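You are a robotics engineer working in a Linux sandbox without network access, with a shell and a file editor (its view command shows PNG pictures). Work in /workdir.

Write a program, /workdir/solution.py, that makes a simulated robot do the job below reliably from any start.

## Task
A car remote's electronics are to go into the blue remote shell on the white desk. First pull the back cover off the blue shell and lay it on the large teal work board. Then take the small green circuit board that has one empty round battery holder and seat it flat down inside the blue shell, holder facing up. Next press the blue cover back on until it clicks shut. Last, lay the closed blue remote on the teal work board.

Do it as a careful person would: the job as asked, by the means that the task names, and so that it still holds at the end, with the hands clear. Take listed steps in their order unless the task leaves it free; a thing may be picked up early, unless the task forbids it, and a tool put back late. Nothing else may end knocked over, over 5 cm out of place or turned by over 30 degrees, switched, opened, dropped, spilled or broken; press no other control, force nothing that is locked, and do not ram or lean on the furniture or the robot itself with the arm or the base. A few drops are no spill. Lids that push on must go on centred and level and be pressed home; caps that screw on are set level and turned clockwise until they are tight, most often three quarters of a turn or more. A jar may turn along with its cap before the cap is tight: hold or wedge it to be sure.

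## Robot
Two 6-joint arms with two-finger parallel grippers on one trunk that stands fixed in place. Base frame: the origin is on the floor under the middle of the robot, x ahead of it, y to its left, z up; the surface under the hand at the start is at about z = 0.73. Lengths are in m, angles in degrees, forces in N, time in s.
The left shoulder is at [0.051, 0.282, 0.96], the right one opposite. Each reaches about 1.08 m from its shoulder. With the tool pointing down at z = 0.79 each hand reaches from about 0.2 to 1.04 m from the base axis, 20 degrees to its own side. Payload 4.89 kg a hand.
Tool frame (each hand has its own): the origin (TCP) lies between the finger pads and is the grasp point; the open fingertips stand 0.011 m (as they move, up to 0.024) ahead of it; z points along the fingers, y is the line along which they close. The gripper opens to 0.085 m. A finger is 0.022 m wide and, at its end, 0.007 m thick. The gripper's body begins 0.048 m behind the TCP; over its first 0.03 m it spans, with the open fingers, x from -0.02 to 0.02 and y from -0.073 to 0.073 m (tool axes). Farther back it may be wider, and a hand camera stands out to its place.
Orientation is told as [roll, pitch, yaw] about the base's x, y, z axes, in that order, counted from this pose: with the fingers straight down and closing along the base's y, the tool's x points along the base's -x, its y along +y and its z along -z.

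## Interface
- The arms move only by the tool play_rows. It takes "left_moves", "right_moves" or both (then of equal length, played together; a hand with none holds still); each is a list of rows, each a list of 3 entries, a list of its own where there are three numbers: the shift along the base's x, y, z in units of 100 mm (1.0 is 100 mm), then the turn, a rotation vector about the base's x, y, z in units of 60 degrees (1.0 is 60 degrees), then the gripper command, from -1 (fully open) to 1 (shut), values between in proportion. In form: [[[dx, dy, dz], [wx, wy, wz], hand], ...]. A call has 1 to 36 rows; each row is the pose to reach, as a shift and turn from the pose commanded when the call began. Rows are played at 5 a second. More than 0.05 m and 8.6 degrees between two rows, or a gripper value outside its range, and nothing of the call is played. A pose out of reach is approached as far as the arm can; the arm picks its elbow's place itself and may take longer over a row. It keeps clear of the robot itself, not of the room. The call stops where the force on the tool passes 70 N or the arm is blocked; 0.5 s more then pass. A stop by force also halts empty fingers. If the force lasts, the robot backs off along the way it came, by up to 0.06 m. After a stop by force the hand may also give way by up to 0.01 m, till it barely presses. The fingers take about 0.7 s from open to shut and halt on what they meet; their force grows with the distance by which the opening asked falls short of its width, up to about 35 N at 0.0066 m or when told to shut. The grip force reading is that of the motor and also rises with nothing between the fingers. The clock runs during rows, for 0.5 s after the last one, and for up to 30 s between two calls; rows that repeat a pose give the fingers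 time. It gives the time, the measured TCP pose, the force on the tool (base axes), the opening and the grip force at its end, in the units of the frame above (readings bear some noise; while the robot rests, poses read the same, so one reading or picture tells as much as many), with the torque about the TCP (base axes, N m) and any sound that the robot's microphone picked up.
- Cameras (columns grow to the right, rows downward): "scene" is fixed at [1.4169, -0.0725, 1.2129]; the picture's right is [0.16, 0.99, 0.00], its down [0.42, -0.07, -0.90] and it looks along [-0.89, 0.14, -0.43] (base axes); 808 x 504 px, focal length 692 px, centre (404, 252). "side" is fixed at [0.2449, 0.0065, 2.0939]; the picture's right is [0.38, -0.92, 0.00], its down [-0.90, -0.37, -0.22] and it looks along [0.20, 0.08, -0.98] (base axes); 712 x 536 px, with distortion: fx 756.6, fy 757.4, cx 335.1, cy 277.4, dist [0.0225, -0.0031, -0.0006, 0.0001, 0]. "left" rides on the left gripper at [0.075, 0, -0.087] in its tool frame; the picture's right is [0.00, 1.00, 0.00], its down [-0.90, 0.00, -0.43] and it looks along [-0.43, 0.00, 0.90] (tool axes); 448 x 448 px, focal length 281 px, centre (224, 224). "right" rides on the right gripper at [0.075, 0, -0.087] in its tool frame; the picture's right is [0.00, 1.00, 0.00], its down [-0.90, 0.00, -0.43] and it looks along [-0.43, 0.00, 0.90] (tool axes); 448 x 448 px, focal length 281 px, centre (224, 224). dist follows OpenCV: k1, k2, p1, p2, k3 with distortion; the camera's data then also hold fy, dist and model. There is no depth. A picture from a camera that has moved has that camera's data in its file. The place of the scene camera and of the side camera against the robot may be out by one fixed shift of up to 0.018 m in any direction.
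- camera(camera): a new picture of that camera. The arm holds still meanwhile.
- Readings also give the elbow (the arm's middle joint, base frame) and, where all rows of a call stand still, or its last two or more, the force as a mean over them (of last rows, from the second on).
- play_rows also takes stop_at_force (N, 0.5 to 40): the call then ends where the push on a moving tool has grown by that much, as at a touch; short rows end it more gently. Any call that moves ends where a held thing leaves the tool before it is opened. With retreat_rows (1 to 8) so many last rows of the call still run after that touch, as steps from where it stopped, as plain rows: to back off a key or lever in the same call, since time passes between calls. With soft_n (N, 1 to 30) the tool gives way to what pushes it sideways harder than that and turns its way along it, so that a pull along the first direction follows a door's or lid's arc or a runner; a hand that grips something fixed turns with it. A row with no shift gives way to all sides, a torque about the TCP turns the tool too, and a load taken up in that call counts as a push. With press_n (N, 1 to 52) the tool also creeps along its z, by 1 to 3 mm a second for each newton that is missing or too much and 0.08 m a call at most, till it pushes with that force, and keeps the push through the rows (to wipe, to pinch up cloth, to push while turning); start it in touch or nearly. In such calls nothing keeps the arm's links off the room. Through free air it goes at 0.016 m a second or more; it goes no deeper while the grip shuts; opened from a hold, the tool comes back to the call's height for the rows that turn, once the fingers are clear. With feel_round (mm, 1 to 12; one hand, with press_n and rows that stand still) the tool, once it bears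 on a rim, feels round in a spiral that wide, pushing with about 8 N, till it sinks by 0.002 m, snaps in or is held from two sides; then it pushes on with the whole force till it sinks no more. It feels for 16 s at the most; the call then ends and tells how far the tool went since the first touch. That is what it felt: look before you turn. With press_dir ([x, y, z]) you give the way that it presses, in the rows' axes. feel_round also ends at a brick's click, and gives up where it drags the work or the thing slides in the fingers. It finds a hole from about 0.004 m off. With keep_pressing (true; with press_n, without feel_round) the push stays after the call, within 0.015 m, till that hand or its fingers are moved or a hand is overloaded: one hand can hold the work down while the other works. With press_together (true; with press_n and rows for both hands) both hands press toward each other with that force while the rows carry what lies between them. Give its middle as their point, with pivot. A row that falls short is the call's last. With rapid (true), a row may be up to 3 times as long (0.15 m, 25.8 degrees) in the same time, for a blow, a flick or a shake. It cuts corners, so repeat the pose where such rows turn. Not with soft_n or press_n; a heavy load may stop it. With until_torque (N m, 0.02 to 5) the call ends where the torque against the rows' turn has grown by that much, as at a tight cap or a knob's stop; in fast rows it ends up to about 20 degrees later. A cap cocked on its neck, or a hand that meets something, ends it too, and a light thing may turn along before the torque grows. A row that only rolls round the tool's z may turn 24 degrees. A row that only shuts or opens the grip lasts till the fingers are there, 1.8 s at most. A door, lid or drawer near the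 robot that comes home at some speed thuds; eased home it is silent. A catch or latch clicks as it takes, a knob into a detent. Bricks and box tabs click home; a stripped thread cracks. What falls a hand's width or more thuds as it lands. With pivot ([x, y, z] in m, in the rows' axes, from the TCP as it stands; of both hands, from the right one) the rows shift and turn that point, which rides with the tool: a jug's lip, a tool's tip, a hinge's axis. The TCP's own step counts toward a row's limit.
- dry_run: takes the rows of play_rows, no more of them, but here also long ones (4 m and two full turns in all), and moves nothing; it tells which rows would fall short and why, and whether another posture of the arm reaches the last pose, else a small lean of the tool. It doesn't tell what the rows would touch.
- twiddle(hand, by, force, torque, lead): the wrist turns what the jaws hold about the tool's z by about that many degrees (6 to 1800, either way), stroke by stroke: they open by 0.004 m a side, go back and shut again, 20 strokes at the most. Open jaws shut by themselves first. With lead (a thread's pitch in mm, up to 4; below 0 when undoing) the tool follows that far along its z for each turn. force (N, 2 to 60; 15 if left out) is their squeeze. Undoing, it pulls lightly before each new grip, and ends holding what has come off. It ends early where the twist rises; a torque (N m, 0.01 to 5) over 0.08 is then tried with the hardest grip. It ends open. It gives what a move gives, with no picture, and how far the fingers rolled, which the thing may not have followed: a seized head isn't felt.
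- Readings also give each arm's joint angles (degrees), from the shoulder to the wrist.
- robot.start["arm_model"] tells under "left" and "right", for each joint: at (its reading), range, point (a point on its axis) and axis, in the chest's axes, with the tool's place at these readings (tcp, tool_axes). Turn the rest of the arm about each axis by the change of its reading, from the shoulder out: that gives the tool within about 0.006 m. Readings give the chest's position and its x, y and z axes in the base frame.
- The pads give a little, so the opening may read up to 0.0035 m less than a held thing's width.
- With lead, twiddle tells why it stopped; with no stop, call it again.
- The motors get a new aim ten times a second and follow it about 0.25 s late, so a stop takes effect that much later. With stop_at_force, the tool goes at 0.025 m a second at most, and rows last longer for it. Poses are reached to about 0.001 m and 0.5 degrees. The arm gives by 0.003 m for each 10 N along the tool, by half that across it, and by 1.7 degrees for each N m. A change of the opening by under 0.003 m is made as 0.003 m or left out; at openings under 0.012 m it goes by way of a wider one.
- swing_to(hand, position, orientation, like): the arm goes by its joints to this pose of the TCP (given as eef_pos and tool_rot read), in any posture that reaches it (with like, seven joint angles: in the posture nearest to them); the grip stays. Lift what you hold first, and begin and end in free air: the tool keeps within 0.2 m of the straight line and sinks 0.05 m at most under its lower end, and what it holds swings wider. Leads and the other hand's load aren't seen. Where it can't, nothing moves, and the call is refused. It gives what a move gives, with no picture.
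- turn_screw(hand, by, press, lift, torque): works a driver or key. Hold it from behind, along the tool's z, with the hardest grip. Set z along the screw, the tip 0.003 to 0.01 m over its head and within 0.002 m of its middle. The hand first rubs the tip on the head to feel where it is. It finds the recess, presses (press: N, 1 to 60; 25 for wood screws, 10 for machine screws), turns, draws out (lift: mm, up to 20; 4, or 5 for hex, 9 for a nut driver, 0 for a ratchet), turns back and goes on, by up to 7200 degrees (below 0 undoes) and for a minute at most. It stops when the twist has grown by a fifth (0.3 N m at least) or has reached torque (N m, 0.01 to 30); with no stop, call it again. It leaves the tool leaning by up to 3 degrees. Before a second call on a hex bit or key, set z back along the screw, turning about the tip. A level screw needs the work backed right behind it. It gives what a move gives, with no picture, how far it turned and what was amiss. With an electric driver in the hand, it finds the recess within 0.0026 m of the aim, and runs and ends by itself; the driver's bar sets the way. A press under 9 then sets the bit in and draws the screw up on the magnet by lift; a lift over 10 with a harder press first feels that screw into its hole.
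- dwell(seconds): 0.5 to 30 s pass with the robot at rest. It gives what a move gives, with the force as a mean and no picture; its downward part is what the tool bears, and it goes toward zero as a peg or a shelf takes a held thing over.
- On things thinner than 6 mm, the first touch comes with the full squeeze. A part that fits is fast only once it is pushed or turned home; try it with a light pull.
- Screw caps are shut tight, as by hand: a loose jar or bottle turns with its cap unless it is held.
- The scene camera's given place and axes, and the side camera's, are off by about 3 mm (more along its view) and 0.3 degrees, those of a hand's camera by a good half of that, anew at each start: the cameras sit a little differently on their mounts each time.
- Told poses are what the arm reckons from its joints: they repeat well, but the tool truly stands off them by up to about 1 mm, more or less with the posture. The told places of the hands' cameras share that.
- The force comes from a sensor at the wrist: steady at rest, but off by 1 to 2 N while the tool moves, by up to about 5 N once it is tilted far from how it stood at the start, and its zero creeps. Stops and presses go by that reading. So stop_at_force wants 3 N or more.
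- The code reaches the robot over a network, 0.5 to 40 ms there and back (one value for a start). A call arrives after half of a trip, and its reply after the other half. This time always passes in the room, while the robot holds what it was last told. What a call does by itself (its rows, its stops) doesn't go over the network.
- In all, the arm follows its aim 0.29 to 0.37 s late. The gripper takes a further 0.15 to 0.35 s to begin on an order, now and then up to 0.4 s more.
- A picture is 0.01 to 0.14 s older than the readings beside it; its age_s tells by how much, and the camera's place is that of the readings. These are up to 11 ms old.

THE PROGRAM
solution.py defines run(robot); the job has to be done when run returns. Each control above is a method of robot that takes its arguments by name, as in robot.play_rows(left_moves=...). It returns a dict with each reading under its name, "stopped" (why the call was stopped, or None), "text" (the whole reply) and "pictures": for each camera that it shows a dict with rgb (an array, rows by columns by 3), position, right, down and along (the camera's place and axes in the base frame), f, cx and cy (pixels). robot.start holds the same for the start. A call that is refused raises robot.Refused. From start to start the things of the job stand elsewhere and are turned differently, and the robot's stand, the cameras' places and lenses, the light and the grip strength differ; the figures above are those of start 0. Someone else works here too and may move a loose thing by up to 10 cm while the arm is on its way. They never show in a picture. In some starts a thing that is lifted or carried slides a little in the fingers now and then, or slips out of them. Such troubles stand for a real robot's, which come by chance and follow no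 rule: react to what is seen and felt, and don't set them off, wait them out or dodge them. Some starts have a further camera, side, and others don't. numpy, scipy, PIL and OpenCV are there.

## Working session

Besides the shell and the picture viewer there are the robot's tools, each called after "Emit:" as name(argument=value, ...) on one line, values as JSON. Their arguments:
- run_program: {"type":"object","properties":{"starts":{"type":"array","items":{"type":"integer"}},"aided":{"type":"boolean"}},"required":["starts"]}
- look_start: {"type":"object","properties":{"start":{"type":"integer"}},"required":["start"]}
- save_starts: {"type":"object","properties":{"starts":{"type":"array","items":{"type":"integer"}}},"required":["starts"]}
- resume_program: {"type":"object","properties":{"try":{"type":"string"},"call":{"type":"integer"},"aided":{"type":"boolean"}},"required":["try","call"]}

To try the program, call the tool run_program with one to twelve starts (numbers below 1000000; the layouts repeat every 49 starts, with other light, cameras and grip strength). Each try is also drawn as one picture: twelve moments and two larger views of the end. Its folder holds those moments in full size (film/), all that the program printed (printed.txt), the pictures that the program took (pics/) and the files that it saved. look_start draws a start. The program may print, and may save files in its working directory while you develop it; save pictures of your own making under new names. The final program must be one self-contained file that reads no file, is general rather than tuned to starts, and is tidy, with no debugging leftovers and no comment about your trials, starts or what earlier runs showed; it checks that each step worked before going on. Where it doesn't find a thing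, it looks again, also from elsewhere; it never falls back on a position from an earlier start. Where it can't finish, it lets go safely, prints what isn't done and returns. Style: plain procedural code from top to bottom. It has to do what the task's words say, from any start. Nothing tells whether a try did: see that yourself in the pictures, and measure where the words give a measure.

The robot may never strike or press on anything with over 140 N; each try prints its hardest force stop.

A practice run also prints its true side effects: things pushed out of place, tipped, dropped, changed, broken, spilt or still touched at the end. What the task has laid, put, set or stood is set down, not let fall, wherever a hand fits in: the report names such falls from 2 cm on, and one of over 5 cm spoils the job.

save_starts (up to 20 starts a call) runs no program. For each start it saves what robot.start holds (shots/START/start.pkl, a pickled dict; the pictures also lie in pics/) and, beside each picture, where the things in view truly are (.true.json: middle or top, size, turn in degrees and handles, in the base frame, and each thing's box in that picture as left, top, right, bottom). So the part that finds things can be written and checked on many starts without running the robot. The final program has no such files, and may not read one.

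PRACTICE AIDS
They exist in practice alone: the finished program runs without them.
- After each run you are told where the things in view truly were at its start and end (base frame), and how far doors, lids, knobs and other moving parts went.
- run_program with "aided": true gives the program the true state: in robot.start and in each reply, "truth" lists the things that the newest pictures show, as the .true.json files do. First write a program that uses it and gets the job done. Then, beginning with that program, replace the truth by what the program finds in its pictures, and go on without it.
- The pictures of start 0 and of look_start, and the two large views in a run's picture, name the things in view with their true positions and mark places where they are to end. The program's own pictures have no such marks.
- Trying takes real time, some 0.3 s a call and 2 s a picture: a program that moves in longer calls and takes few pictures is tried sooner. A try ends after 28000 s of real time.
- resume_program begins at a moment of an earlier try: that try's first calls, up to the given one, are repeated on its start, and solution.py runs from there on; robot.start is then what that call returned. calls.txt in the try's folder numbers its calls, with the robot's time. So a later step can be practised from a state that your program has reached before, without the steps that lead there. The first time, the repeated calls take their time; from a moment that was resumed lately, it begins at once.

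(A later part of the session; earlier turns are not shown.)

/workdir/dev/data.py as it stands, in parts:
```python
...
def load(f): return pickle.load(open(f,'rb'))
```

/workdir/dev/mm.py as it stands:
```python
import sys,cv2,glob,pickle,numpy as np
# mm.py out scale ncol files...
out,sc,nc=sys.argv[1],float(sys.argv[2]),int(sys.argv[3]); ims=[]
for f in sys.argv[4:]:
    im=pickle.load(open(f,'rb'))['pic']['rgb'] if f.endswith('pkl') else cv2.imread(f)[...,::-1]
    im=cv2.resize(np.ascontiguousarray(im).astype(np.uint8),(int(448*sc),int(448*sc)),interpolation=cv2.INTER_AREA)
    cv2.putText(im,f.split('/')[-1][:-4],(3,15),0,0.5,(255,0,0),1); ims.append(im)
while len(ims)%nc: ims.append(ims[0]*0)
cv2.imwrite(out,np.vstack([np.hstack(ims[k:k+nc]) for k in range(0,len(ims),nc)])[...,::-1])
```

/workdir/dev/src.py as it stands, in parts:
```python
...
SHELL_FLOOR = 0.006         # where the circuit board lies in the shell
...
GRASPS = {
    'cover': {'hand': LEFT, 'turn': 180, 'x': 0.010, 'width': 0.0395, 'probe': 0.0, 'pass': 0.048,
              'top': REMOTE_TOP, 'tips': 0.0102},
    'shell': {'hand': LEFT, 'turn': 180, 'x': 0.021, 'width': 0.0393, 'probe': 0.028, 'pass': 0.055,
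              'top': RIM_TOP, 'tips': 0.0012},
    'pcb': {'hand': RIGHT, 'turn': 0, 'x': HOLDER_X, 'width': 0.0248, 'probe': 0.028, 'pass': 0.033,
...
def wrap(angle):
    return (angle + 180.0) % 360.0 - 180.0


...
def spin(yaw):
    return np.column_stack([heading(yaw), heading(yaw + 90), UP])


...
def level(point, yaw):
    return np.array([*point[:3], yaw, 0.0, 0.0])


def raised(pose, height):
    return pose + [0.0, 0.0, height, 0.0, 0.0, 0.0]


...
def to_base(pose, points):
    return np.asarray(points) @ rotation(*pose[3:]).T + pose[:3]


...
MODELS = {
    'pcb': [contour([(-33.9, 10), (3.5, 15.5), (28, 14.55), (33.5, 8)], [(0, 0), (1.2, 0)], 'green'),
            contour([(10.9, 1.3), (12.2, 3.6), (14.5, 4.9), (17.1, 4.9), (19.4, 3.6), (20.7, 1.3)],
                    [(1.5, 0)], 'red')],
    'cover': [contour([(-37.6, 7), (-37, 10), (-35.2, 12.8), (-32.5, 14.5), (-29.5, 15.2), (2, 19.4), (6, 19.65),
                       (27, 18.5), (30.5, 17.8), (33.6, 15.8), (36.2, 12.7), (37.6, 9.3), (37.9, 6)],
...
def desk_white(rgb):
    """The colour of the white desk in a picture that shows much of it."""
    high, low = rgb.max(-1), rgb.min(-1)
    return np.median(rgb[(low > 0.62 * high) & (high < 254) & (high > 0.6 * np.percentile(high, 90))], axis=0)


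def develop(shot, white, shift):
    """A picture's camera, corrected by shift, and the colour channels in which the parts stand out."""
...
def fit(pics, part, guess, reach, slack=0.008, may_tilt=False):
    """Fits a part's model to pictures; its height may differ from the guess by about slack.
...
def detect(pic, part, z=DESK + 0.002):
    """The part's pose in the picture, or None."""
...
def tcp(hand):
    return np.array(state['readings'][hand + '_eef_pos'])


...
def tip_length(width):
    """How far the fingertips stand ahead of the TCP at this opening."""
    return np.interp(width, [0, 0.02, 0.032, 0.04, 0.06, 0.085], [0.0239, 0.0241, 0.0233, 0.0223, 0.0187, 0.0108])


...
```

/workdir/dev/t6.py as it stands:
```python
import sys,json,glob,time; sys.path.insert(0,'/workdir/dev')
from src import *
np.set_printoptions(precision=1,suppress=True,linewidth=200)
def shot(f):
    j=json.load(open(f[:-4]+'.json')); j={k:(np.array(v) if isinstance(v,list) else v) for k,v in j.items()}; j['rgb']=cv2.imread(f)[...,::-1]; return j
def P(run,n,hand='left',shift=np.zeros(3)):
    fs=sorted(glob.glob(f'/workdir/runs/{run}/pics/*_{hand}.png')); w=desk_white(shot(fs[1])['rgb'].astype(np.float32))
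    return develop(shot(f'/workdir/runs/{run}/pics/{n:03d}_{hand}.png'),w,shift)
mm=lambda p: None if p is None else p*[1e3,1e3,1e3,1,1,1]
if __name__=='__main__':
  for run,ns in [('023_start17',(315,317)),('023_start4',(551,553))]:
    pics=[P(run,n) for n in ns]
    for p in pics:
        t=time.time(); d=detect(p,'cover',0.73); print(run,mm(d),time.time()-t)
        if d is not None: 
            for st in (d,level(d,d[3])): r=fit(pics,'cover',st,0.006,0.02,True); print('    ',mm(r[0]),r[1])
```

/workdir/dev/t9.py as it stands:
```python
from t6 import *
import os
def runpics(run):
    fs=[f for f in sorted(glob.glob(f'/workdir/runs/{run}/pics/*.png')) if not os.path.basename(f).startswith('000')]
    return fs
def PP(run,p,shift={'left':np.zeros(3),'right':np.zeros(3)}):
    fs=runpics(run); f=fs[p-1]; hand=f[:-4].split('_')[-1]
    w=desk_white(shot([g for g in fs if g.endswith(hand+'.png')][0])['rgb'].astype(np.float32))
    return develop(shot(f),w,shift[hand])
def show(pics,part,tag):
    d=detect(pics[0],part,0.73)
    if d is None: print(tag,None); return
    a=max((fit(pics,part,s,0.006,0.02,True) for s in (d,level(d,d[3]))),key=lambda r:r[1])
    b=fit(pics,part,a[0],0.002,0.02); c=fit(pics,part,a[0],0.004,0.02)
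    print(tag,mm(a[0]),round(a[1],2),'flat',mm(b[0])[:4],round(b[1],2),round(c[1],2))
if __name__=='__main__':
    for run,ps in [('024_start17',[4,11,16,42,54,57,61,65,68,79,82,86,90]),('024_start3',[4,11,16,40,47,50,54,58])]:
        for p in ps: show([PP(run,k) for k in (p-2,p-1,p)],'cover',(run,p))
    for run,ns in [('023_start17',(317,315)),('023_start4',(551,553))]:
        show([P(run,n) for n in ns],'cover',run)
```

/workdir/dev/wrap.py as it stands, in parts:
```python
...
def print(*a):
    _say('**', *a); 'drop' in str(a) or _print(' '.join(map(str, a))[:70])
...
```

```bash
cd /workdir; cat runs/027_start71/printed.txt | cut -c1-100; awk '{printf "%s:%s%s ", $1,$2,($4=="camera"?"C":($4=="dwell"?"DWELL":""))}' runs/027_start71/calls.txt | fold -w 220; ls runs/027_start71/pics/*.png | sed 's/.*pics.//;s/.png//' | tr '\n' ' '
```

```text
Setback: stopped in row 11 (left hand): the held thing left the tool; the commanded pose is now the 
Setback: the cover does not lie square on the shell
Setback: the shell is not as it was left
Setback: the shell is not as it was left
Setback: the shell is not as it was left
Setback: the shell is not as it was left
Setback: the shell is not as it was left
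Not done: lay the cover on the work board; seat the circuit board; press the cover on; lay the remot
1:2.1 2:4.8 3:4.8C 4:7.6 5:7.7C 6:9.3 7:9.3C 8:10.8 9:10.8C 10:13.7 11:13.7C 12:18.0 13:18.1C 14:19.7 15:19.7C 16:21.2 17:21.2C 18:25.7 19:25.8C 20:27.4 21:27.4C 22:28.9 23:28.9C 24:31.1 25:33.1 26:36.7 27:37.5 28:39.8 2
9:41.7 30:43.5 31:44.8 32:47.0 33:47.1C 34:49.2 35:51.6 36:51.7C 37:54.6 38:56.2 39:59.3 40:60.6 41:62.8 42:64.5 43:66.1 44:67.8 45:69.5 46:70.3 47:71.8 48:74.4 49:76.4DWELL 50:77.7 51:80.8 52:83.2 53:83.2C 54:86.0 55:88
.8 56:91.1 57:93.1 58:94.8 59:96.3 60:99.1 61:101.6 62:108.6 63:110.7 64:112.2 65:114.4 66:114.5C 67:117.4 68:117.4C 69:119.0 70:119.1C 71:120.6 72:120.6C 73:122.9 74:122.9C 75:125.2 76:125.2C 77:126.9 78:126.9C 79:128.4
 80:128.4C 81:130.5 82:132.6 83:135.6 84:136.4 85:138.7 86:140.7 87:142.6 88:143.9 89:145.9 90:145.9C 91:147.4 92:149.6 93:154.5 94:156.5 95:158.0 96:159.4 97:159.5C 98:161.1 99:161.2C 100:162.6 101:162.7C 102:164.2 103:
165.8 104:168.5 105:168.5C 106:173.0 107:173.0C 108:174.6 109:174.7C 110:176.2 111:176.2C 112:180.0 113:180.1C 114:181.8 115:181.8C 116:183.4 117:183.4C 118:185.4 119:185.4C 120:187.0 121:187.1C 122:188.6 123:188.6C 124:
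193.0 125:193.1C 126:194.7 127:194.8C 128:196.2 129:196.3C 130:198.7 131:200.8 132:203.2 133:205.4 134:205.5C 135:207.4 136:210.4 137:210.5C 138:212.6 139:212.6C 140:215.1 141:216.9 142:216.9C 143:218.3 144:218.3C 145:21
9.6 146:219.7C 147:221.7 148:223.8 149:225.3 150:227.2 151:227.2C 152:228.8 153:228.8C 154:230.3 155:230.4C 156:231.9 157:236.5 158:237.8 159:240.3 160:240.3C 161:241.9 162:241.9C 163:243.4 164:243.5C 165:245.5 166:247.6
 167:250.8 168:251.6 169:254.1 170:256.1 171:258.0 172:259.2 173:261.3 174:261.3C 175:262.8 176:265.3 177:265.3C 178:267.4 179:267.4C 180:269.6 181:271.5 182:271.5C 183:272.8 184:272.9C 185:274.2 186:274.2C 187:275.5 188
:275.5C 189:276.9 190:276.9C 191:278.8 192:280.8 193:282.3 194:283.7 195:283.8C 196:285.4 197:285.4C 198:286.9 199:286.9C 200:289.1DWELL 201:290.2 202:291.7 203:291.7C 204:293.3 205:293.3C 206:294.8 207:294.9C 208:297.5 
209:297.5C 210:300.0 211:300.1C 212:301.7 213:301.7C 214:303.2 215:303.2C 216:305.3 217:307.4 218:310.6 219:311.5 220:313.7 221:315.6 222:317.4 223:318.7 224:320.8 225:320.8C 226:322.3 227:325.4 228:330.0 229:332.1 230:3
33.5 231:335.0 232:335.0C 233:336.7 234:336.7C 235:338.2 236:338.2C 237:339.9 238:339.9C 239:341.5 240:341.6C 241:343.1 242:343.1C 243:345.2 244:347.2 245:350.1 246:351.0 247:353.3 248:355.3 249:357.2 250:358.4 251:360.5
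 252:360.5C 253:362.0 254:364.3 255:364.3C 256:366.4 257:366.4C 258:368.8DWELL 259:372.5 260:377.4 261:379.2 262:380.7 263:382.1 264:382.2C 265:383.8 266:383.9C 267:385.4 268:385.4C 269:386.9 270:388.8 271:393.4 272:395.
1 273:395.1C 274:396.7 275:396.8C 276:398.3 277:398.3C 278:399.9 279:404.5 280:405.8 281:408.2 282:408.3C 283:409.9 284:409.9C 285:411.4 286:411.5C 287:414.2 288:416.2 289:419.4 290:420.3 291:422.5 292:424.4 293:426.2 29
4:427.5 295:429.8 296:429.8C 297:431.1 298:433.4 299:433.4C 300:435.5 301:435.5C 302:437.9DWELL 303:441.6 304:446.4 305:448.4 306:449.9 307:451.4 308:451.4C 309:453.0 310:453.1C 311:454.6 312:454.6C 313:456.1 314:457.9 3
15:462.6 316:464.3 317:464.3C 318:466.0 319:466.0C 320:467.5 321:467.5C 322:469.1 323:473.7 324:475.0 325:477.4 326:477.5C 327:479.1 328:479.1C 329:480.6 330:480.6C 331:482.7 332:484.8 333:487.8 334:488.6 335:491.1 336:4
93.2 337:495.0 338:496.3 339:498.6 340:498.6C 341:500.1 342:502.3 343:502.4C 344:504.4 345:504.5C 346:506.9DWELL 347:510.6 348:514.6 349:516.5 350:518.0 351:519.4 352:519.5C 353:521.1 354:521.1C 355:522.6 356:522.6C 357:
524.1 358:526.0 359:530.7 360:532.3 361:532.4C 362:534.0 363:534.0C 364:535.5 365:535.5C 366:537.1 367:541.8 368:543.0 369:545.5 370:545.5C 371:547.2 372:547.2C 373:548.7 374:548.7C 375:550.8 376:552.9 377:556.0 378:556.
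8 379:559.1 380:561.1 381:563.0 382:564.2 383:566.3 384:566.3C 385:567.8 386:570.1 387:570.1C 388:572.2 389:572.2C 390:574.6DWELL 391:578.3 392:582.6 393:584.9 394:586.4 395:587.8 396:587.9C 397:589.5 398:589.5C 399:591.
0 400:591.0C 401:592.5 402:594.4 403:599.1 404:600.9 405:600.9C 406:602.6 407:602.6C 408:604.1 409:604.1C 410:605.7 411:610.3 412:611.6 413:614.0 414:614.1C 415:615.7 416:615.8C 417:617.2 418:617.3C 419:619.4 420:621.4 4
21:624.5 422:625.3 423:627.6 424:629.6 425:631.3 426:632.6 427:634.9 428:634.9C 429:636.4 430:638.6 431:638.7C 432:640.8 433:640.8C 434:643.2DWELL 435:646.8 436:651.7 437:653.8 438:655.2 439:656.5 440:658.4 000_left 000_right 000_scene 000_side 003_left 006_left 008_left 010_left 013_left 015_left 018_left 020_left 023_left 025_left 027_left 040_left 044_left 067_left 085_left 087_left 089_left 092_left 094_left 096_left 098_left 101_left 113_left 121_left 123_left 126_left 130_right 133_right 135_right 137_right 139_right 141_right 144_right 146_right 148_right 150_right 153_right 155_right 157_right 163_right 166_right 168_right 172_right 174_right 176_right 181_right 184_right 186_right 191_left 194_left 196_left 207_left 210_left 212_left 216_left 218_left 220_left 222_left 224_left 229_left 231_left 234_left 238_left 240_left 242_left 244_left 246_left 248_left 251_left 262_left 269_left 271_left 274_left 276_left 278_left 280_left 291_left 294_left 296_left 304_left 306_left 308_left 313_right 315_right 318_right 323_left 325_left 327_left 338_left 341_left 343_left 351_left 353_left 355_left 360_right 363_right 365_right 370_left 372_left 374_left 385_left 388_left 390_left 398_left 400_left 402_left 407_right 409_right 411_right 417_left 419_left 421_left 431_left 434_left 436_left 444_left 446_left 448_left 453_right 455_right 457_right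 463_left 465_left 467_left 477_left 481_left 483_left 
```

View /workdir/runs/027_start71/film.png

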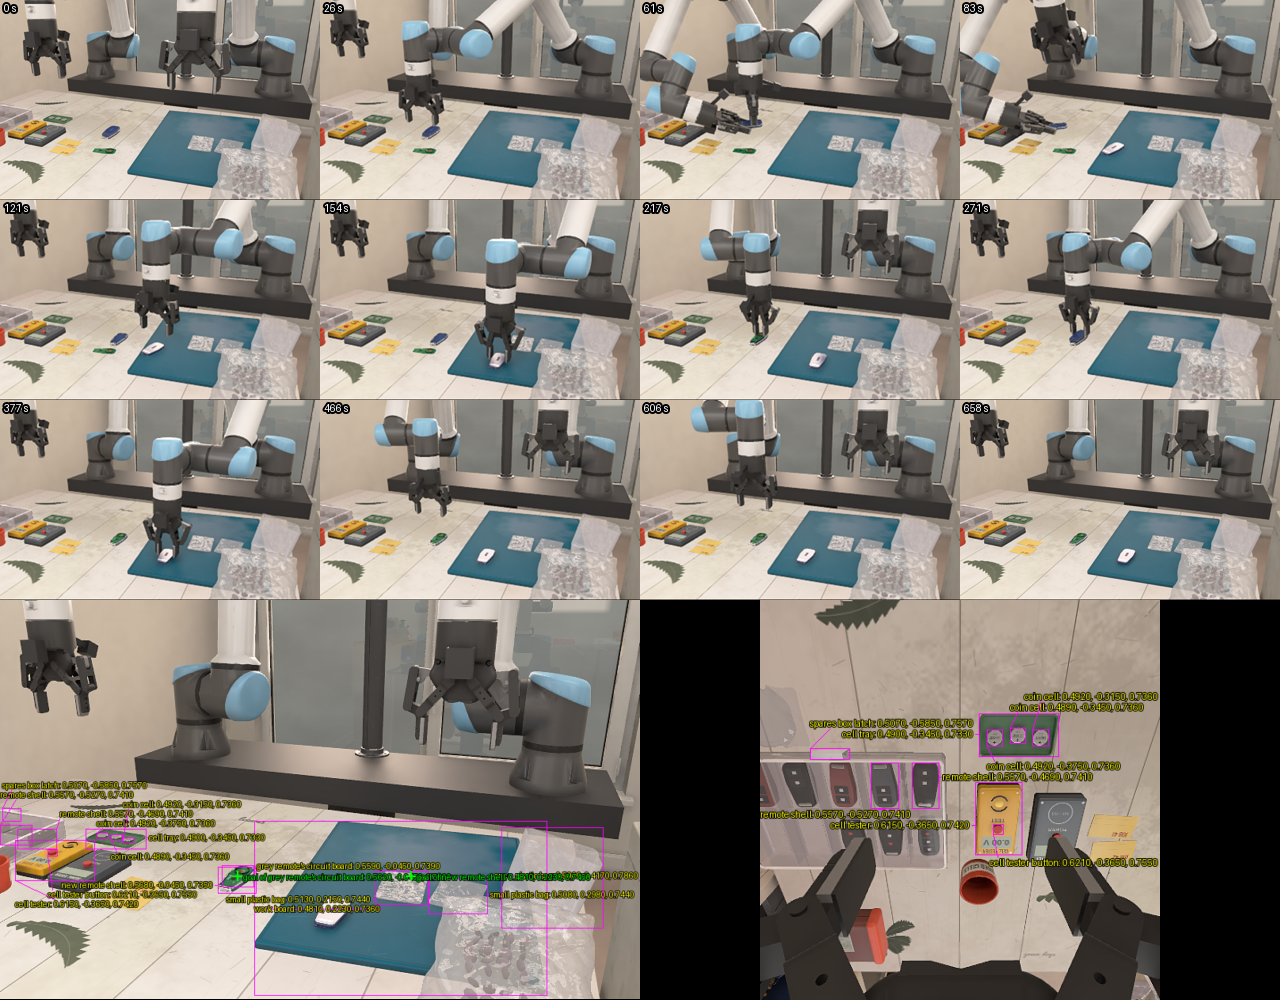

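```bash
cd /workdir/dev; export OMP_NUM_THREADS=1; cat > t10.py <<'E'
from t9 import *
run='027_start71'
def W(n,h):
    fs=runpics(run); w=desk_white(shot([g for g in fs if g.endswith(h+'.png')][0])['rgb'].astype(np.float32))
    return develop(shot(f'/workdir/runs/{run}/pics/{n:03d}_{h}.png'),w,np.zeros(3))
for h,ns in [('right',(181,184,186)),('left',(210,212)),('left',(294,296)),('right',(313,315,318)),('left',(341,343)),('right',(360,363,365)),('left',(388,390))]:
    pics=[W(n,h) for n in ns]; d=detect(pics[-1] if h=='left' else pics[0],'pcb',0.736)
    a=fit(pics,'pcb',d,0.004,0.02,True); pcb,s=fit(pics,'pcb',d,0.004,0.02)
    shell, share = fit(pics, 'shell', raised(pcb, -SHELL_FLOOR), 0.002, slack=0.001)
    cavity = MODELS['shell'][0]['corners'].astype(np.float32) * 1000
    corners = (to_base(pcb, np.pad(MODELS['pcb'][0]['corners'], ((0, 0), (0, 1)))) - shell[:3]) @ spin(shell[3])
    overhang = -min(cv2.pointPolygonTest(cavity, (x, y), True) for x, y, _ in corners * 1000)
    print(h,ns,mm(a[0]),round(a[1],2),'flat',mm(pcb)[:4],round(s,2),'shell',round(share,2),mm(pcb-shell)[:4],'over %.2f'%overhang)
E
python3 t10.py; cd ../runs/027_start71/pics; python3 /workdir/dev/mm.py /tmp/m.png 1.0 3 174_right.png 176_right.png 181_right.png 184_right.png 229_left.png 313_right.png
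```

```text
right (181, 184, 186) [557.3 -44.8 733.5 180.5   0.7   0.7] 1.0 flat [557.4 -44.8 733.5 180.6] 1.0 shell 0.99 [-0.7 -0.1  5.7  0.3] over -0.88
left (210, 212) [556.2 -45.4 738.2 180.4  -0.3  -0.8] 1.0 flat [556.2 -45.4 738.2 180.4] 1.0 shell 1.0 [-0.6 -0.1  6.1  0.1] over -1.03
left (294, 296) [556.8 -45.2 739.2 181.3  -2.6  -0.4] 0.99 flat [556.7 -45.2 739.2 181.7] 0.77 shell 0.83 [-2.8  0.1  7.5  1.5] over 1.37
right (313, 315, 318) [557.8 -44.5 734.7 181.4  -1.8   0.7] 1.0 flat [557.7 -44.6 734.9 181.3] 0.93 shell 0.86 [-1.2  0.1  7.5  1. ] over -0.26
left (341, 343) [556.8 -45.3 739.6 181.3  -2.6  -0.5] 0.98 flat [556.8 -45.2 739.7 181.6] 0.71 shell 0.81 [-2.9  0.1  7.6  1.3] over 1.48
right (360, 363, 365) [558.1 -44.6 735.2 181.4  -1.6   0.8] 1.0 flat [558.  -44.6 735.5 181.1] 0.97 shell 0.87 [-1.4  0.1  7.4  0.9] over -0.09
left (388, 390) [556.6 -45.4 739.6 181.3  -2.5  -0.2] 1.0 flat [556.4 -45.3 739.6 181.4] 0.76 shell 0.86 [-2.6  0.1  7.5  1.2] over 1.11
```

View /tmp/m.png

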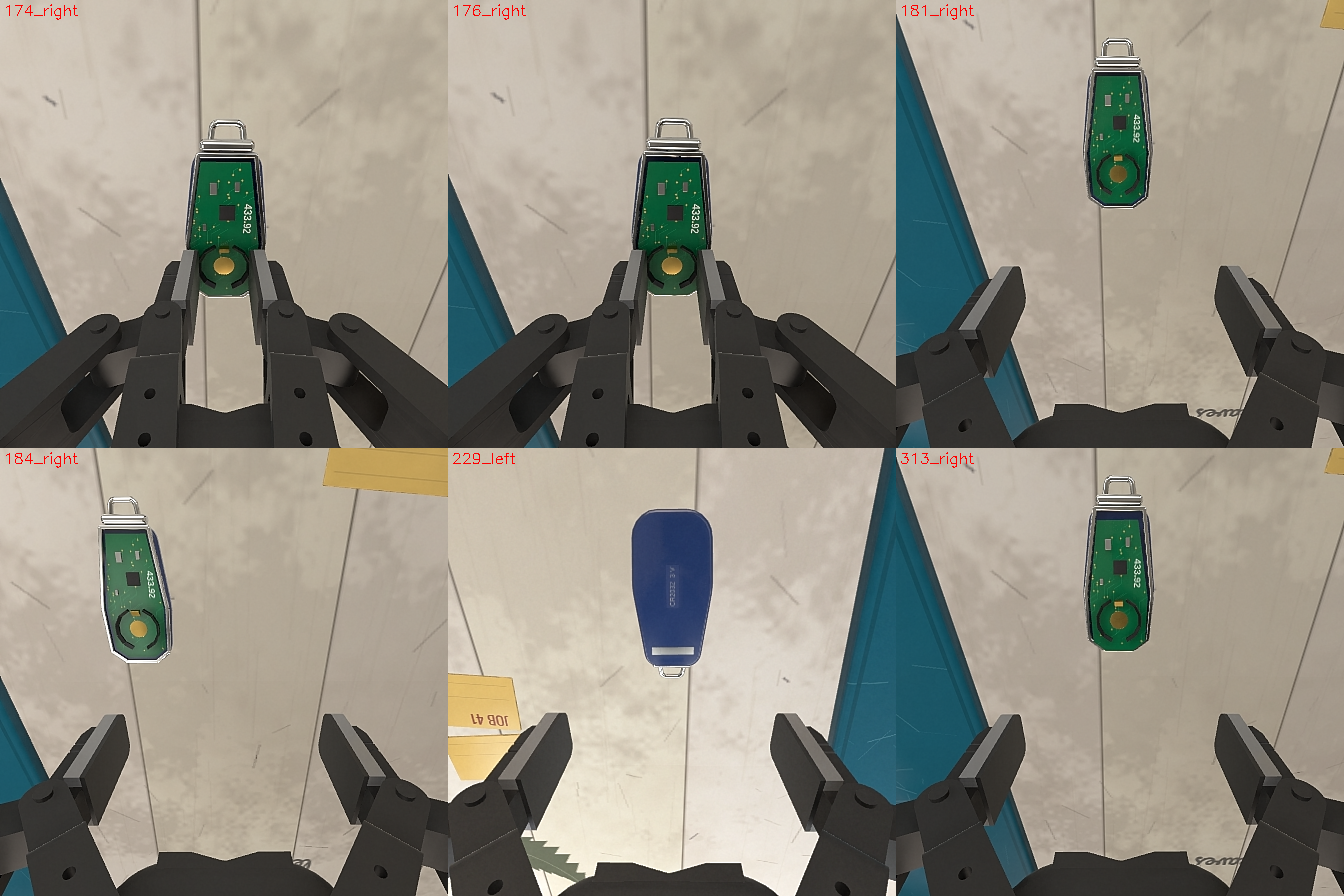

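```bash
cd /workdir/dev; export OMP_NUM_THREADS=1; cat > t11.py <<'E'
from t10 import *
print()
for n in (207,216,218,220,222,224):
    p=W(n,'left'); tcp=p['origin']+spin(p['yaw'])@[0.075,0,-0.087]
    g=level([tcp[0]+0.0,tcp[1],tcp[2]-0.0223-0.0102],p['yaw']+180); g[:3]-=spin(g[3])@[0.01,0,0]
    r=fit([p],'cover',g,0.003,0.00001); r2=fit([p],'cover',g,0.003,0.02,True)
    print(n,mm(g)[:4],mm(r[0])[:4],round(r[1],2),mm(r2[0]),round(r2[1],2))
for ns in [(191,194,196),(229,231,234),(238,240,242),(246,248,251)]: show([W(n,'left') for n in ns],'cover',ns)
E
python3 t11.py | tail -11; cd ../runs/027_start71/pics; python3 /workdir/dev/mm.py /tmp/m.png 1.0 3 207_left.png 216_left.png 224_left.png 231_left.png 234_left.png 262_left.png
```

```text
207 [638.9 178.  732.9 179.6] [640.1 177.5 732.9 180. ] 0.83 [638.2 177.6 734.6 180.    0.1  -0.3] 0.96
216 [557.9 -45.5 735.1 180.2] [556.5 -46.  735.1 177.4] 0.92 [556.5 -46.1 735.  177.4   0.4   0.7] 0.92
218 [561.3 -44.7 736.4 183.4] [559.8 -45.3 736.4 180.6] 0.91 [559.8 -45.4 736.4 180.6   0.7   0.4] 0.91
220 [561.1 -44.1 734.8 183. ] [560.1 -45.3 734.8 180.2] 0.88 [559.9 -45.4 735.  180.2   0.6   0.7] 0.91
222 [560.1 -45.2 735.  183. ] [558.5 -45.5 735.  180.3] 0.88 [558.8 -45.5 734.7 180.3   0.2   0.2] 0.89
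224 [560.9 -44.  735.8 183.5] [559.9 -45.3 735.8 180.8] 0.87 [559.8 -45.4 735.8 180.8   0.8   0.6] 0.9
(191, 194, 196) [637.3 178.2 735.7 179.8  -0.3  -1.5] 0.89 flat [637.3 177.9 735.6 179.8] 0.87 0.87
(229, 231, 234) [559.3 -44.7 733.9 180.8  -0.6  -1.4] 0.84 flat [559.4 -44.9 733.7 180.8] 0.84 0.84
(238, 240, 242) [559.5 -44.7 733.7 180.9  -0.1  -1.7] 0.88 flat [559.5 -45.  733.6 180.9] 0.86 0.86
(246, 248, 251) [559.6 -44.4 733.7 180.9   0.4  -3.4] 0.89 flat [559.6 -45.  733.8 180.8] 0.91 0.91
```

View /tmp/m.png

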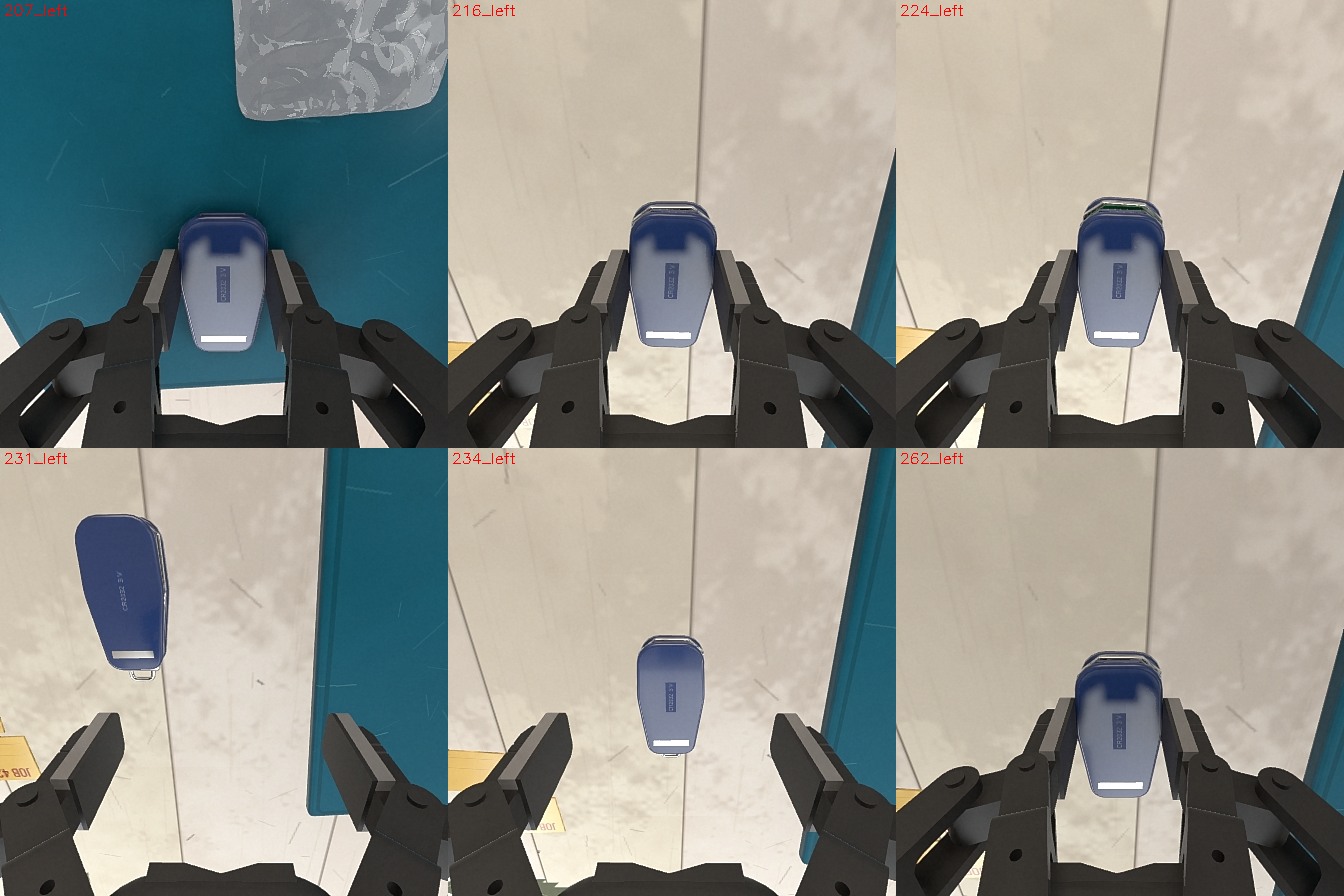

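```bash
cd /workdir/dev; export OMP_NUM_THREADS=1; cat > t12.py <<'E'
from t9 import *
import pickle
def nominal(p,part):
    tcp=p['origin']+spin(p['yaw'])@[0.075,0,-0.087]; G=GRASPS[part]
    g=level([tcp[0],tcp[1],tcp[2]-tip_length(G['width'])-G['tips']],p['yaw']+G['turn']); g[:3]-=spin(g[3])@[G['x'],0,0]; return g
def fingers_shut(f,part):
    im=cv2.imread(f).astype(float).mean(2); 
    cols=(slice(160,172),slice(276,288)) if part=='cover' else (slice(176,186),slice(262,272))
    return all(np.median(im[275:320,c])<95 for c in cols)
out={}
for run in sys.argv[1:]:
    fs=runpics(run); W={}
    for f in fs:
        h=f[:-4].split('_')[-1]
        if h not in W: W[h]=desk_white(shot(f)['rgb'].astype(np.float32))
        part='cover' if h=='left' else 'pcb'
        s=shot(f)
        if s['position'][2]>0.895: continue
        p=develop(s,W[h],np.zeros(3)); g=nominal(p,part)
        if g[2]>0.765 or not fingers_shut(f,part): continue
        best=max((fit([p],part,g+[0,0,0,t,0,0],0.004,0.02,True) for t in ((0,) if part=='cover' else (0,-12,12))),key=lambda r:r[1])
        if best[1]<0.5: continue
        out.setdefault(run,[]).append((os.path.basename(f),part,g,best))
pickle.dump(out,open('/tmp/held_%s.pkl'%sys.argv[1],'wb'))
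E
cd ../runs; A=$(ls -d 024* 025* 026*); B=$(ls -d 027*); cd ../dev; python3 t12.py $A & python3 t12.py $B; wait; cat > t13.py <<'E'
from t9 import *
import pickle
for f in sorted(glob.glob('/tmp/held_*.pkl')):
  for run,L in pickle.load(open(f,'rb')).items():
    line=run[4:]+':'; ref=None; last=None
    for name,part,g,(pose,share) in L:
        d=pose-g; d[:3]=d[:3]@spin(g[3])*1e3; n=int(name[:3])
        onground=(g[2]<0.7345 if part=='cover' else g[2]<0.7375) 
        if ref is None or last[0]!=part or n-last[1]>12: ref=d; line+=' |%s%d '%(part[0],n)
        else:
            e=d-ref; line+='(%.1f %.1f %.1f y%.0f p%.0f)'%(e[0],e[1],e[2],e[3],e[4])
        last=(part,n)
    print(line)
E
python3 t13.py
```

```text
start17: |c40 (0.4 0.1 -0.1 y-0 p-0) |p127 (0.2 0.9 -0.8 y-0 p-3)(-0.2 -0.2 0.7 y-0 p-0)(-0.7 -0.1 1.6 y-0 p0)(-1.9 0.9 1.2 y-0 p1) |c173 (0.3 0.7 -0.3 y0 p-0)(-1.1 0.3 -0.1 y-0 p1)(0.4 0.5 0.1 y-0 p0)(0.4 0.5 0.1 y-0 p0)(-0.7 0.6 0.9 y-0 p1)(0.4 0.7 0.1 y-0 p-0)(0.5 0.5 0.3 y0 p-0)(0.5 0.6 0.1 y-0 p0) |c231  |c263 (1.1 -0.0 -1.0 y-0 p-0)(0.8 -0.4 0.3 y-0 p0)(0.9 -0.4 0.4 y-0 p0)(1.9 -0.4 -0.6 y0 p-0)(1.0 -1.5 0.4 y-0 p-0)(1.8 -0.3 -0.5 y-0 p-1) |c322 
start3: |c40 (1.9 0.5 0.6 y0 p-1) |p129 (-0.0 0.9 0.2 y-0 p0)(0.3 0.3 0.3 y0 p-0)(-1.0 0.4 3.2 y-0 p3)(-1.9 1.3 4.0 y-0 p4) |c171 (0.7 -0.1 0.2 y-0 p-0)(0.8 0.7 0.4 y-0 p-1)(1.5 -0.2 1.1 y0 p-0) |c227 
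start4: |c79 (3.8 0.9 4.2 y-0 p3) |p197  |p230  |p263 (-0.3 -0.0 0.0 y-0 p0)(0.2 -0.5 0.3 y-0 p-0)(-0.5 0.3 1.0 y-0 p1)(-0.2 -0.5 0.8 y-0 p1)(-0.3 -0.5 1.0 y-0 p1)(-0.7 0.4 1.3 y-0 p1)(-0.5 0.5 0.8 y-0 p1) |c315 
start6: |c41 (0.1 1.0 -0.4 y0 p0) |p132  |c169 (0.1 0.5 0.4 y-0 p0) |c240  |c269 (0.5 1.1 0.1 y-0 p-0)(-0.2 0.2 -1.1 y-0 p0)(-0.0 -0.7 0.2 y-0 p-0)(0.3 -0.2 0.6 y-0 p0)(0.4 0.4 0.6 y-0 p0)(0.3 0.3 0.4 y-0 p0)(1.3 0.2 -0.3 y-0 p-0) |c329 
start7: |c40 (-1.9 0.7 -0.7 y0 p1) |p133  |p170 (0.3 -0.4 -0.7 y-0 p-1)(-0.9 -0.5 2.1 y-0 p2)(-1.0 -0.5 2.3 y0 p3)(-1.0 -0.5 2.2 y0 p3) |c210 (-1.5 -0.5 -2.3 y0 p1)(-0.5 -0.1 0.3 y-0 p0)(-0.3 0.1 0.4 y-0 p1)(-0.3 0.1 0.3 y-0 p1)(0.5 -1.1 -0.4 y-0 p1)(0.7 0.0 -0.3 y-0 p0)(-0.3 0.1 0.6 y-0 p1) |c274 
start8: |c41 (4.1 0.3 3.5 y-0 p3) |p131  |c170 (0.6 1.0 0.6 y-0 p-0)(-0.1 1.0 -0.1 y-0 p0)(1.0 0.8 0.9 y0 p-0) |c223 
start10: |p166  |p200  |p276 (0.1 -0.4 -0.1 y0 p-0)
start11: |p125 (0.8 0.2 0.3 y0 p-1)(0.2 0.2 -0.4 y0 p-0)(-0.1 -0.5 0.9 y0 p1)(-0.3 -0.5 1.5 y0 p1)(0.2 0.4 0.7 y0 p1)
start13: |c41 (-1.4 -0.2 -0.4 y0 p1) |p164 (0.3 0.5 0.4 y0 p-0)(0.7 -0.1 0.7 y0 p-1)(-0.7 -0.0 1.9 y0 p1)(0.3 0.1 2.5 y0 p1)(-0.7 -0.0 1.8 y0 p1) |c210 (0.8 0.6 0.7 y-0 p-0)(-0.5 0.9 -0.8 y-2 p0)(1.0 -0.2 0.1 y-2 p-0)(0.4 1.0 0.0 y-2 p-0)(0.7 -0.0 -0.1 y-2 p-0) |c269 
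start15: |c40 (2.1 -0.3 1.2 y-0 p-2) |p125  |c170 (-0.1 0.8 -0.7 y0 p-0)(-1.6 1.0 -2.5 y-0 p1)(0.5 1.0 0.3 y0 p0) |c224 
start16: |c40 (-1.2 -0.7 -0.3 y0 p1) |p128 (-0.0 -0.0 0.1 y0 p0)(-1.3 -0.2 0.6 y-0 p2) |c170 (-0.2 0.8 1.0 y-0 p0)(-1.9 0.8 -2.9 y-1 p2)(-0.1 0.5 1.1 y-0 p1)(1.0 0.4 0.3 y-0 p0)(-0.0 0.5 1.0 y-0 p1)(1.2 0.5 0.4 y-0 p0) |c229 
start18: |c41 (0.3 -0.6 -0.3 y0 p-0) |c172 (-1.3 1.4 -0.6 y-0 p1)(-1.5 0.5 -0.2 y-0 p1)(-0.6 0.5 0.5 y-0 p1)(-0.6 0.4 0.5 y0 p1) |c228 
start9: |c40 (-0.0 1.5 -1.0 y0 p0) |p127 (0.7 -0.0 0.6 y-0 p-1)(0.4 -0.4 0.3 y-0 p-1)(-0.1 -0.6 1.9 y-0 p1) |c168 (0.4 -0.7 0.9 y-0 p-0)(-0.0 0.1 -0.5 y-0 p0)(1.0 0.4 0.5 y-0 p-0)(0.2 -0.5 0.6 y-0 p-0) |c228 
start68: |c41 (-0.2 1.2 -1.2 y1 p1) |p123 (0.9 -0.1 0.3 y-0 p-1)(-0.3 -0.9 -0.0 y-0 p-0)(-1.2 -0.7 2.3 y0 p3)(-0.9 0.1 4.6 y0 p4)(-1.4 -0.5 3.9 y0 p4) |c169 (0.0 -0.1 1.4 y-0 p-0)(-0.4 -0.0 -1.1 y-1 p1)(1.1 0.1 1.1 y0 p0)(1.4 -0.0 1.4 y-0 p0)(1.8 0.0 1.8 y-0 p-0)(1.3 0.1 1.3 y-0 p0) |c229 
start69: |p161 (0.0 0.9 0.0 y-0 p-1)(-0.4 -0.3 -0.2 y-0 p-0)(-1.0 0.1 3.1 y0 p2)(-2.1 -0.4 2.7 y0 p3)
start71: |c40 (2.0 0.1 2.1 y-0 p-2) |c113  |c207 (0.2 -0.3 0.2 y-0 p-0)(0.2 -0.4 0.1 y-0 p-0)(0.7 0.2 -1.8 y-3 p0)(0.8 0.2 -1.8 y-3 p1)(0.6 0.8 -1.5 y-3 p0)(0.6 -0.2 -2.0 y-3 p0)(0.5 0.9 -1.7 y-3 p1) |c262  |c291 (-0.1 0.6 0.2 y-0 p-0)(0.3 0.1 0.4 y0 p-0) |c338 (-0.3 0.0 -0.0 y-0 p0)(0.1 -0.1 0.3 y-0 p-0) |c385 (-0.0 0.0 -0.2 y-0 p-0)(-0.5 0.4 -4.1 y-3 p2) |c431 (-0.4 -0.4 -0.2 y-0 p-0)(-0.9 -0.5 0.4 y0 p0) |c477 (0.4 -0.2 -0.0 y-0 p-0)(0.6 -0.7 0.1 y0 p-0)
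start72: |p126 (-0.9 0.6 -0.3 y0 p0)(-0.2 -0.0 -0.1 y0 p-0)(-1.9 -0.5 1.3 y0 p3)(-1.3 -0.0 2.2 y0 p3)(-1.4 0.8 1.2 y0 p2)
start73: |p128 (0.0 0.7 -0.2 y0 p-0)(-0.6 0.4 -0.5 y0 p-0)
start74: |c40  |c77 (-1.2 0.6 -0.4 y0 p1) |p159 (0.4 0.2 -0.6 y0 p-3) |p237 (0.2 0.5 0.1 y-0 p-0)(0.1 -0.1 -0.1 y-0 p-0) |p268 (0.5 -0.5 1.2 y0 p0)(0.4 -0.4 1.3 y0 p0) |p299 (0.7 0.9 -0.6 y-0 p-1)(0.4 0.4 -0.9 y-0 p-1)(-0.5 0.4 1.0 y-0 p1)(-0.4 0.4 0.7 y-0 p1) |c340 (-0.6 -0.2 1.2 y-0 p0)(-1.6 0.3 0.0 y-1 p1)(-0.2 0.2 1.6 y-0 p1)(0.1 1.2 1.3 y-0 p0)(0.9 -0.2 1.0 y-0 p0)(-0.2 0.1 1.6 y-0 p1)(-0.2 0.2 1.6 y-0 p1)(0.8 -0.2 0.9 y-0 p0)(-0.2 0.2 1.5 y-0 p1)(-0.3 0.2 1.5 y-0 p1) |c404 
start75: |c41 (2.8 -0.6 2.5 y-0 p1) |p127 (0.2 0.6 0.3 y-0 p-0)(0.2 0.5 0.4 y-0 p-0)(-0.6 -0.3 0.7 y-0 p0)(0.5 0.1 2.1 y-0 p1)(-0.7 -0.2 1.1 y-0 p2)(-0.3 0.7 1.8 y-0 p1) |c176 (-0.4 0.1 -0.3 y-0 p1)(0.9 0.3 -0.1 y-0 p-1)(0.5 -0.2 0.8 y-0 p1)(1.8 0.0 -0.4 y-0 p0) |c230 
start76: |c41 (-0.8 0.4 0.7 y0 p0) |p128 (0.1 -0.1 0.3 y0 p0)(0.2 0.3 0.2 y0 p-0) |c170 (-0.7 -0.7 1.0 y0 p1)(-0.2 0.4 0.3 y-0 p0)(1.3 -0.6 0.8 y0 p0)(0.8 0.3 1.2 y-0 p0) |c225 
start77: |c41 (-1.0 -0.7 -1.1 y-0 p1) |p128 (-0.4 0.3 -1.3 y-1 p-1) |p171 (-0.0 0.6 0.0 y-0 p0) |p187  |c218  |c250  |c279 (0.7 0.1 0.6 y-0 p0)(0.2 0.9 -0.3 y-0 p0)(0.6 0.0 0.8 y-0 p0) |c334 
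start78: |c40 (-1.4 -0.2 -0.9 y0 p1) |p130 (0.3 -1.0 0.0 y0 p-0)(-0.7 -1.2 2.2 y-0 p3)(-1.5 -0.5 1.8 y-0 p3) |c169 (0.4 -0.6 0.3 y0 p-0)(-1.1 1.3 -1.4 y-1 p1)(1.3 0.5 0.2 y-0 p0)(0.4 -0.3 0.5 y-0 p1)(1.1 0.6 0.0 y-0 p0) |c226 
```

```bash
cd /workdir/dev; export OMP_NUM_THREADS=1; cat > t13.py <<'E'
from t9 import *
import pickle
M=np.array([[0,1,0],[-0.9026,0,-0.4305],[-0.4305,0,0.9026]])   # camera axes in the tool frame
for f in sorted(glob.glob('/tmp/held_*.pkl')):
  for run,L in pickle.load(open(f,'rb')).items():
    line=run[4:]+':'; ref=None; last=None
    for name,part,g,(pose,share) in L:
        j=json.load(open(f'/workdir/runs/{run}/pics/{name[:-4]}.json')); ax=np.column_stack([j['right'],j['down'],j['along']])
        d=np.append((pose[:3]-j['position'])@ax@M*[1,1,-1]*1e3,wrap(pose[3]-g[3])); n=int(name[:3])
        if ref is None or last[0]!=part or n-last[1]>12: ref=d; line+=' |%s'%(part[0]); prev=d
        else:
            e=d-ref; line+='(%.1f %.1f %.1f y%.1f)'%(e[0],e[1],e[2],e[3]) if np.abs(d-prev).max()>0.45 else '.'; prev=d
        last=(part,n)
    print(line)
E
python3 t13.py
```

```text
start17: |c. |p(-0.1 0.1 -0.8 y-0.5)(0.5 -0.0 0.5 y-0.4)(1.0 0.1 1.5 y-0.5). |c.(-0.5 -0.1 -0.6 y-0.2)(0.3 0.0 0.2 y-0.0)..... |c |c.(0.5 0.1 0.5 y-0.1).... |c
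start3: |c(1.0 -0.0 1.1 y0.1) |p..(1.5 0.0 3.0 y-0.2)(2.0 -0.0 4.0 y-0.2) |c..(1.3 -0.1 1.2 y0.1) |c
start4: |c(4.6 -0.2 3.7 y-0.0) |p |p |p..(0.5 0.0 1.0 y-0.0)...(0.4 0.0 0.9 y-0.0) |c
start6: |c. |p |c. |c |c.(-0.7 0.1 -0.8 y-0.1)(0.1 0.1 0.2 y-0.3).... |c
start7: |c(-1.1 -0.5 -1.2 y0.1) |p |p(-0.3 -0.0 -0.7 y-0.0)(1.0 -0.0 2.0 y-0.1).. |c(-1.8 -0.3 -2.0 y0.1)(-0.0 -0.4 -0.1 y-0.1)..... |c
start8: |c(4.3 -0.3 3.3 y-0.1) |p |c(0.6 -0.1 0.6 y-0.0)(-0.1 -0.1 -0.1 y-0.3)(0.9 0.1 0.9 y0.0) |c
start10: |p |p |p.
start11: |p..(0.3 0.0 0.8 y0.1)(0.6 0.0 1.4 y0.1)(0.2 -0.0 0.5 y0.0)
start13: |c(-0.8 -0.2 -0.9 y0.0) |p..(0.8 0.0 1.9 y0.0).. |c(0.7 -0.0 0.8 y-0.2)(-0.4 -0.3 -0.8 y-2.1)(0.7 -0.1 0.3 y-1.9).. |c
start15: |c(1.4 -0.0 1.6 y-0.1) |p |c(-0.5 -0.0 -0.5 y0.2)(-2.0 -0.2 -2.1 y-0.1)(0.4 0.1 0.3 y0.1) |c
start16: |c(-0.6 -0.4 -0.7 y0.2) |p.(0.5 0.1 1.1 y-0.1) |c(0.5 -0.1 0.5 y-0.2)(-2.3 -0.3 -2.6 y-0.5)(0.7 0.0 0.6 y-0.1)... |c
start18: |c. |c(-0.9 -0.1 -0.9 y-0.1).(0.1 -0.1 -0.0 y-0.0). |c
start9: |c(-0.6 -0.3 -0.6 y0.2) |p..(0.6 -0.0 1.6 y-0.0) |c(0.7 0.1 0.7 y-0.1)(-0.2 -0.2 -0.3 y-0.3)(0.8 -0.0 0.7 y-0.1). |c
start68: |c(-0.6 -0.2 -0.9 y0.7) |p..(1.0 -0.0 2.4 y0.0)(1.9 0.0 4.0 y0.1). |c(0.8 0.0 0.8 y-0.2)(-0.8 -0.3 -0.9 y-0.5)(1.2 -0.0 1.1 y0.0)..(1.4 -0.0 1.2 y-0.0) |c
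start69: |p..(1.4 -0.1 2.8 y0.0).
start71: |c(1.9 -0.1 2.2 y-0.2) |c |c..(0.7 -0.5 -1.8 y-3.2).... |c |c.. |c.. |c.(-0.6 -0.4 -4.0 y-2.8) |c.. |c..
start72: |p..(0.7 -0.0 1.8 y0.1)(1.0 -0.1 2.3 y0.1)(0.6 -0.0 1.6 y0.1)
start73: |p..
start74: |c |c(-0.7 -0.3 -0.8 y0.2) |p(0.1 -0.0 -0.9 y0.5) |p.. |p(0.4 -0.2 0.7 y0.1). |p(-0.4 0.2 -0.8 y-0.2).(0.5 0.2 1.0 y-0.0). |c(0.5 0.1 0.5 y-0.1)(-0.6 -0.3 -0.7 y-0.6)(0.9 -0.0 0.8 y-0.2)....... |c
start75: |c(3.0 0.2 2.4 y-0.2) |p..(0.4 -0.1 0.8 y-0.2)(0.7 0.0 1.5 y-0.1).. |c.(0.3 -0.0 0.3 y-0.0)(0.8 -0.1 0.6 y-0.3). |c
start76: |c. |p.. |c..(1.1 -0.0 0.9 y0.1). |c
start77: |c(-0.9 -0.4 -1.1 y-0.1) |p(0.0 0.2 -1.1 y-0.7) |p. |p |c |c |c(0.6 -0.1 0.6 y-0.2)(-0.0 -0.2 -0.2 y-0.2)(0.7 -0.0 0.7 y-0.1) |c
start78: |c(-1.0 -0.4 -1.2 y0.1) |p.(0.9 0.0 2.1 y-0.2). |c.(-1.1 -0.3 -1.4 y-0.6)(0.8 0.1 0.6 y-0.1).. |c
```

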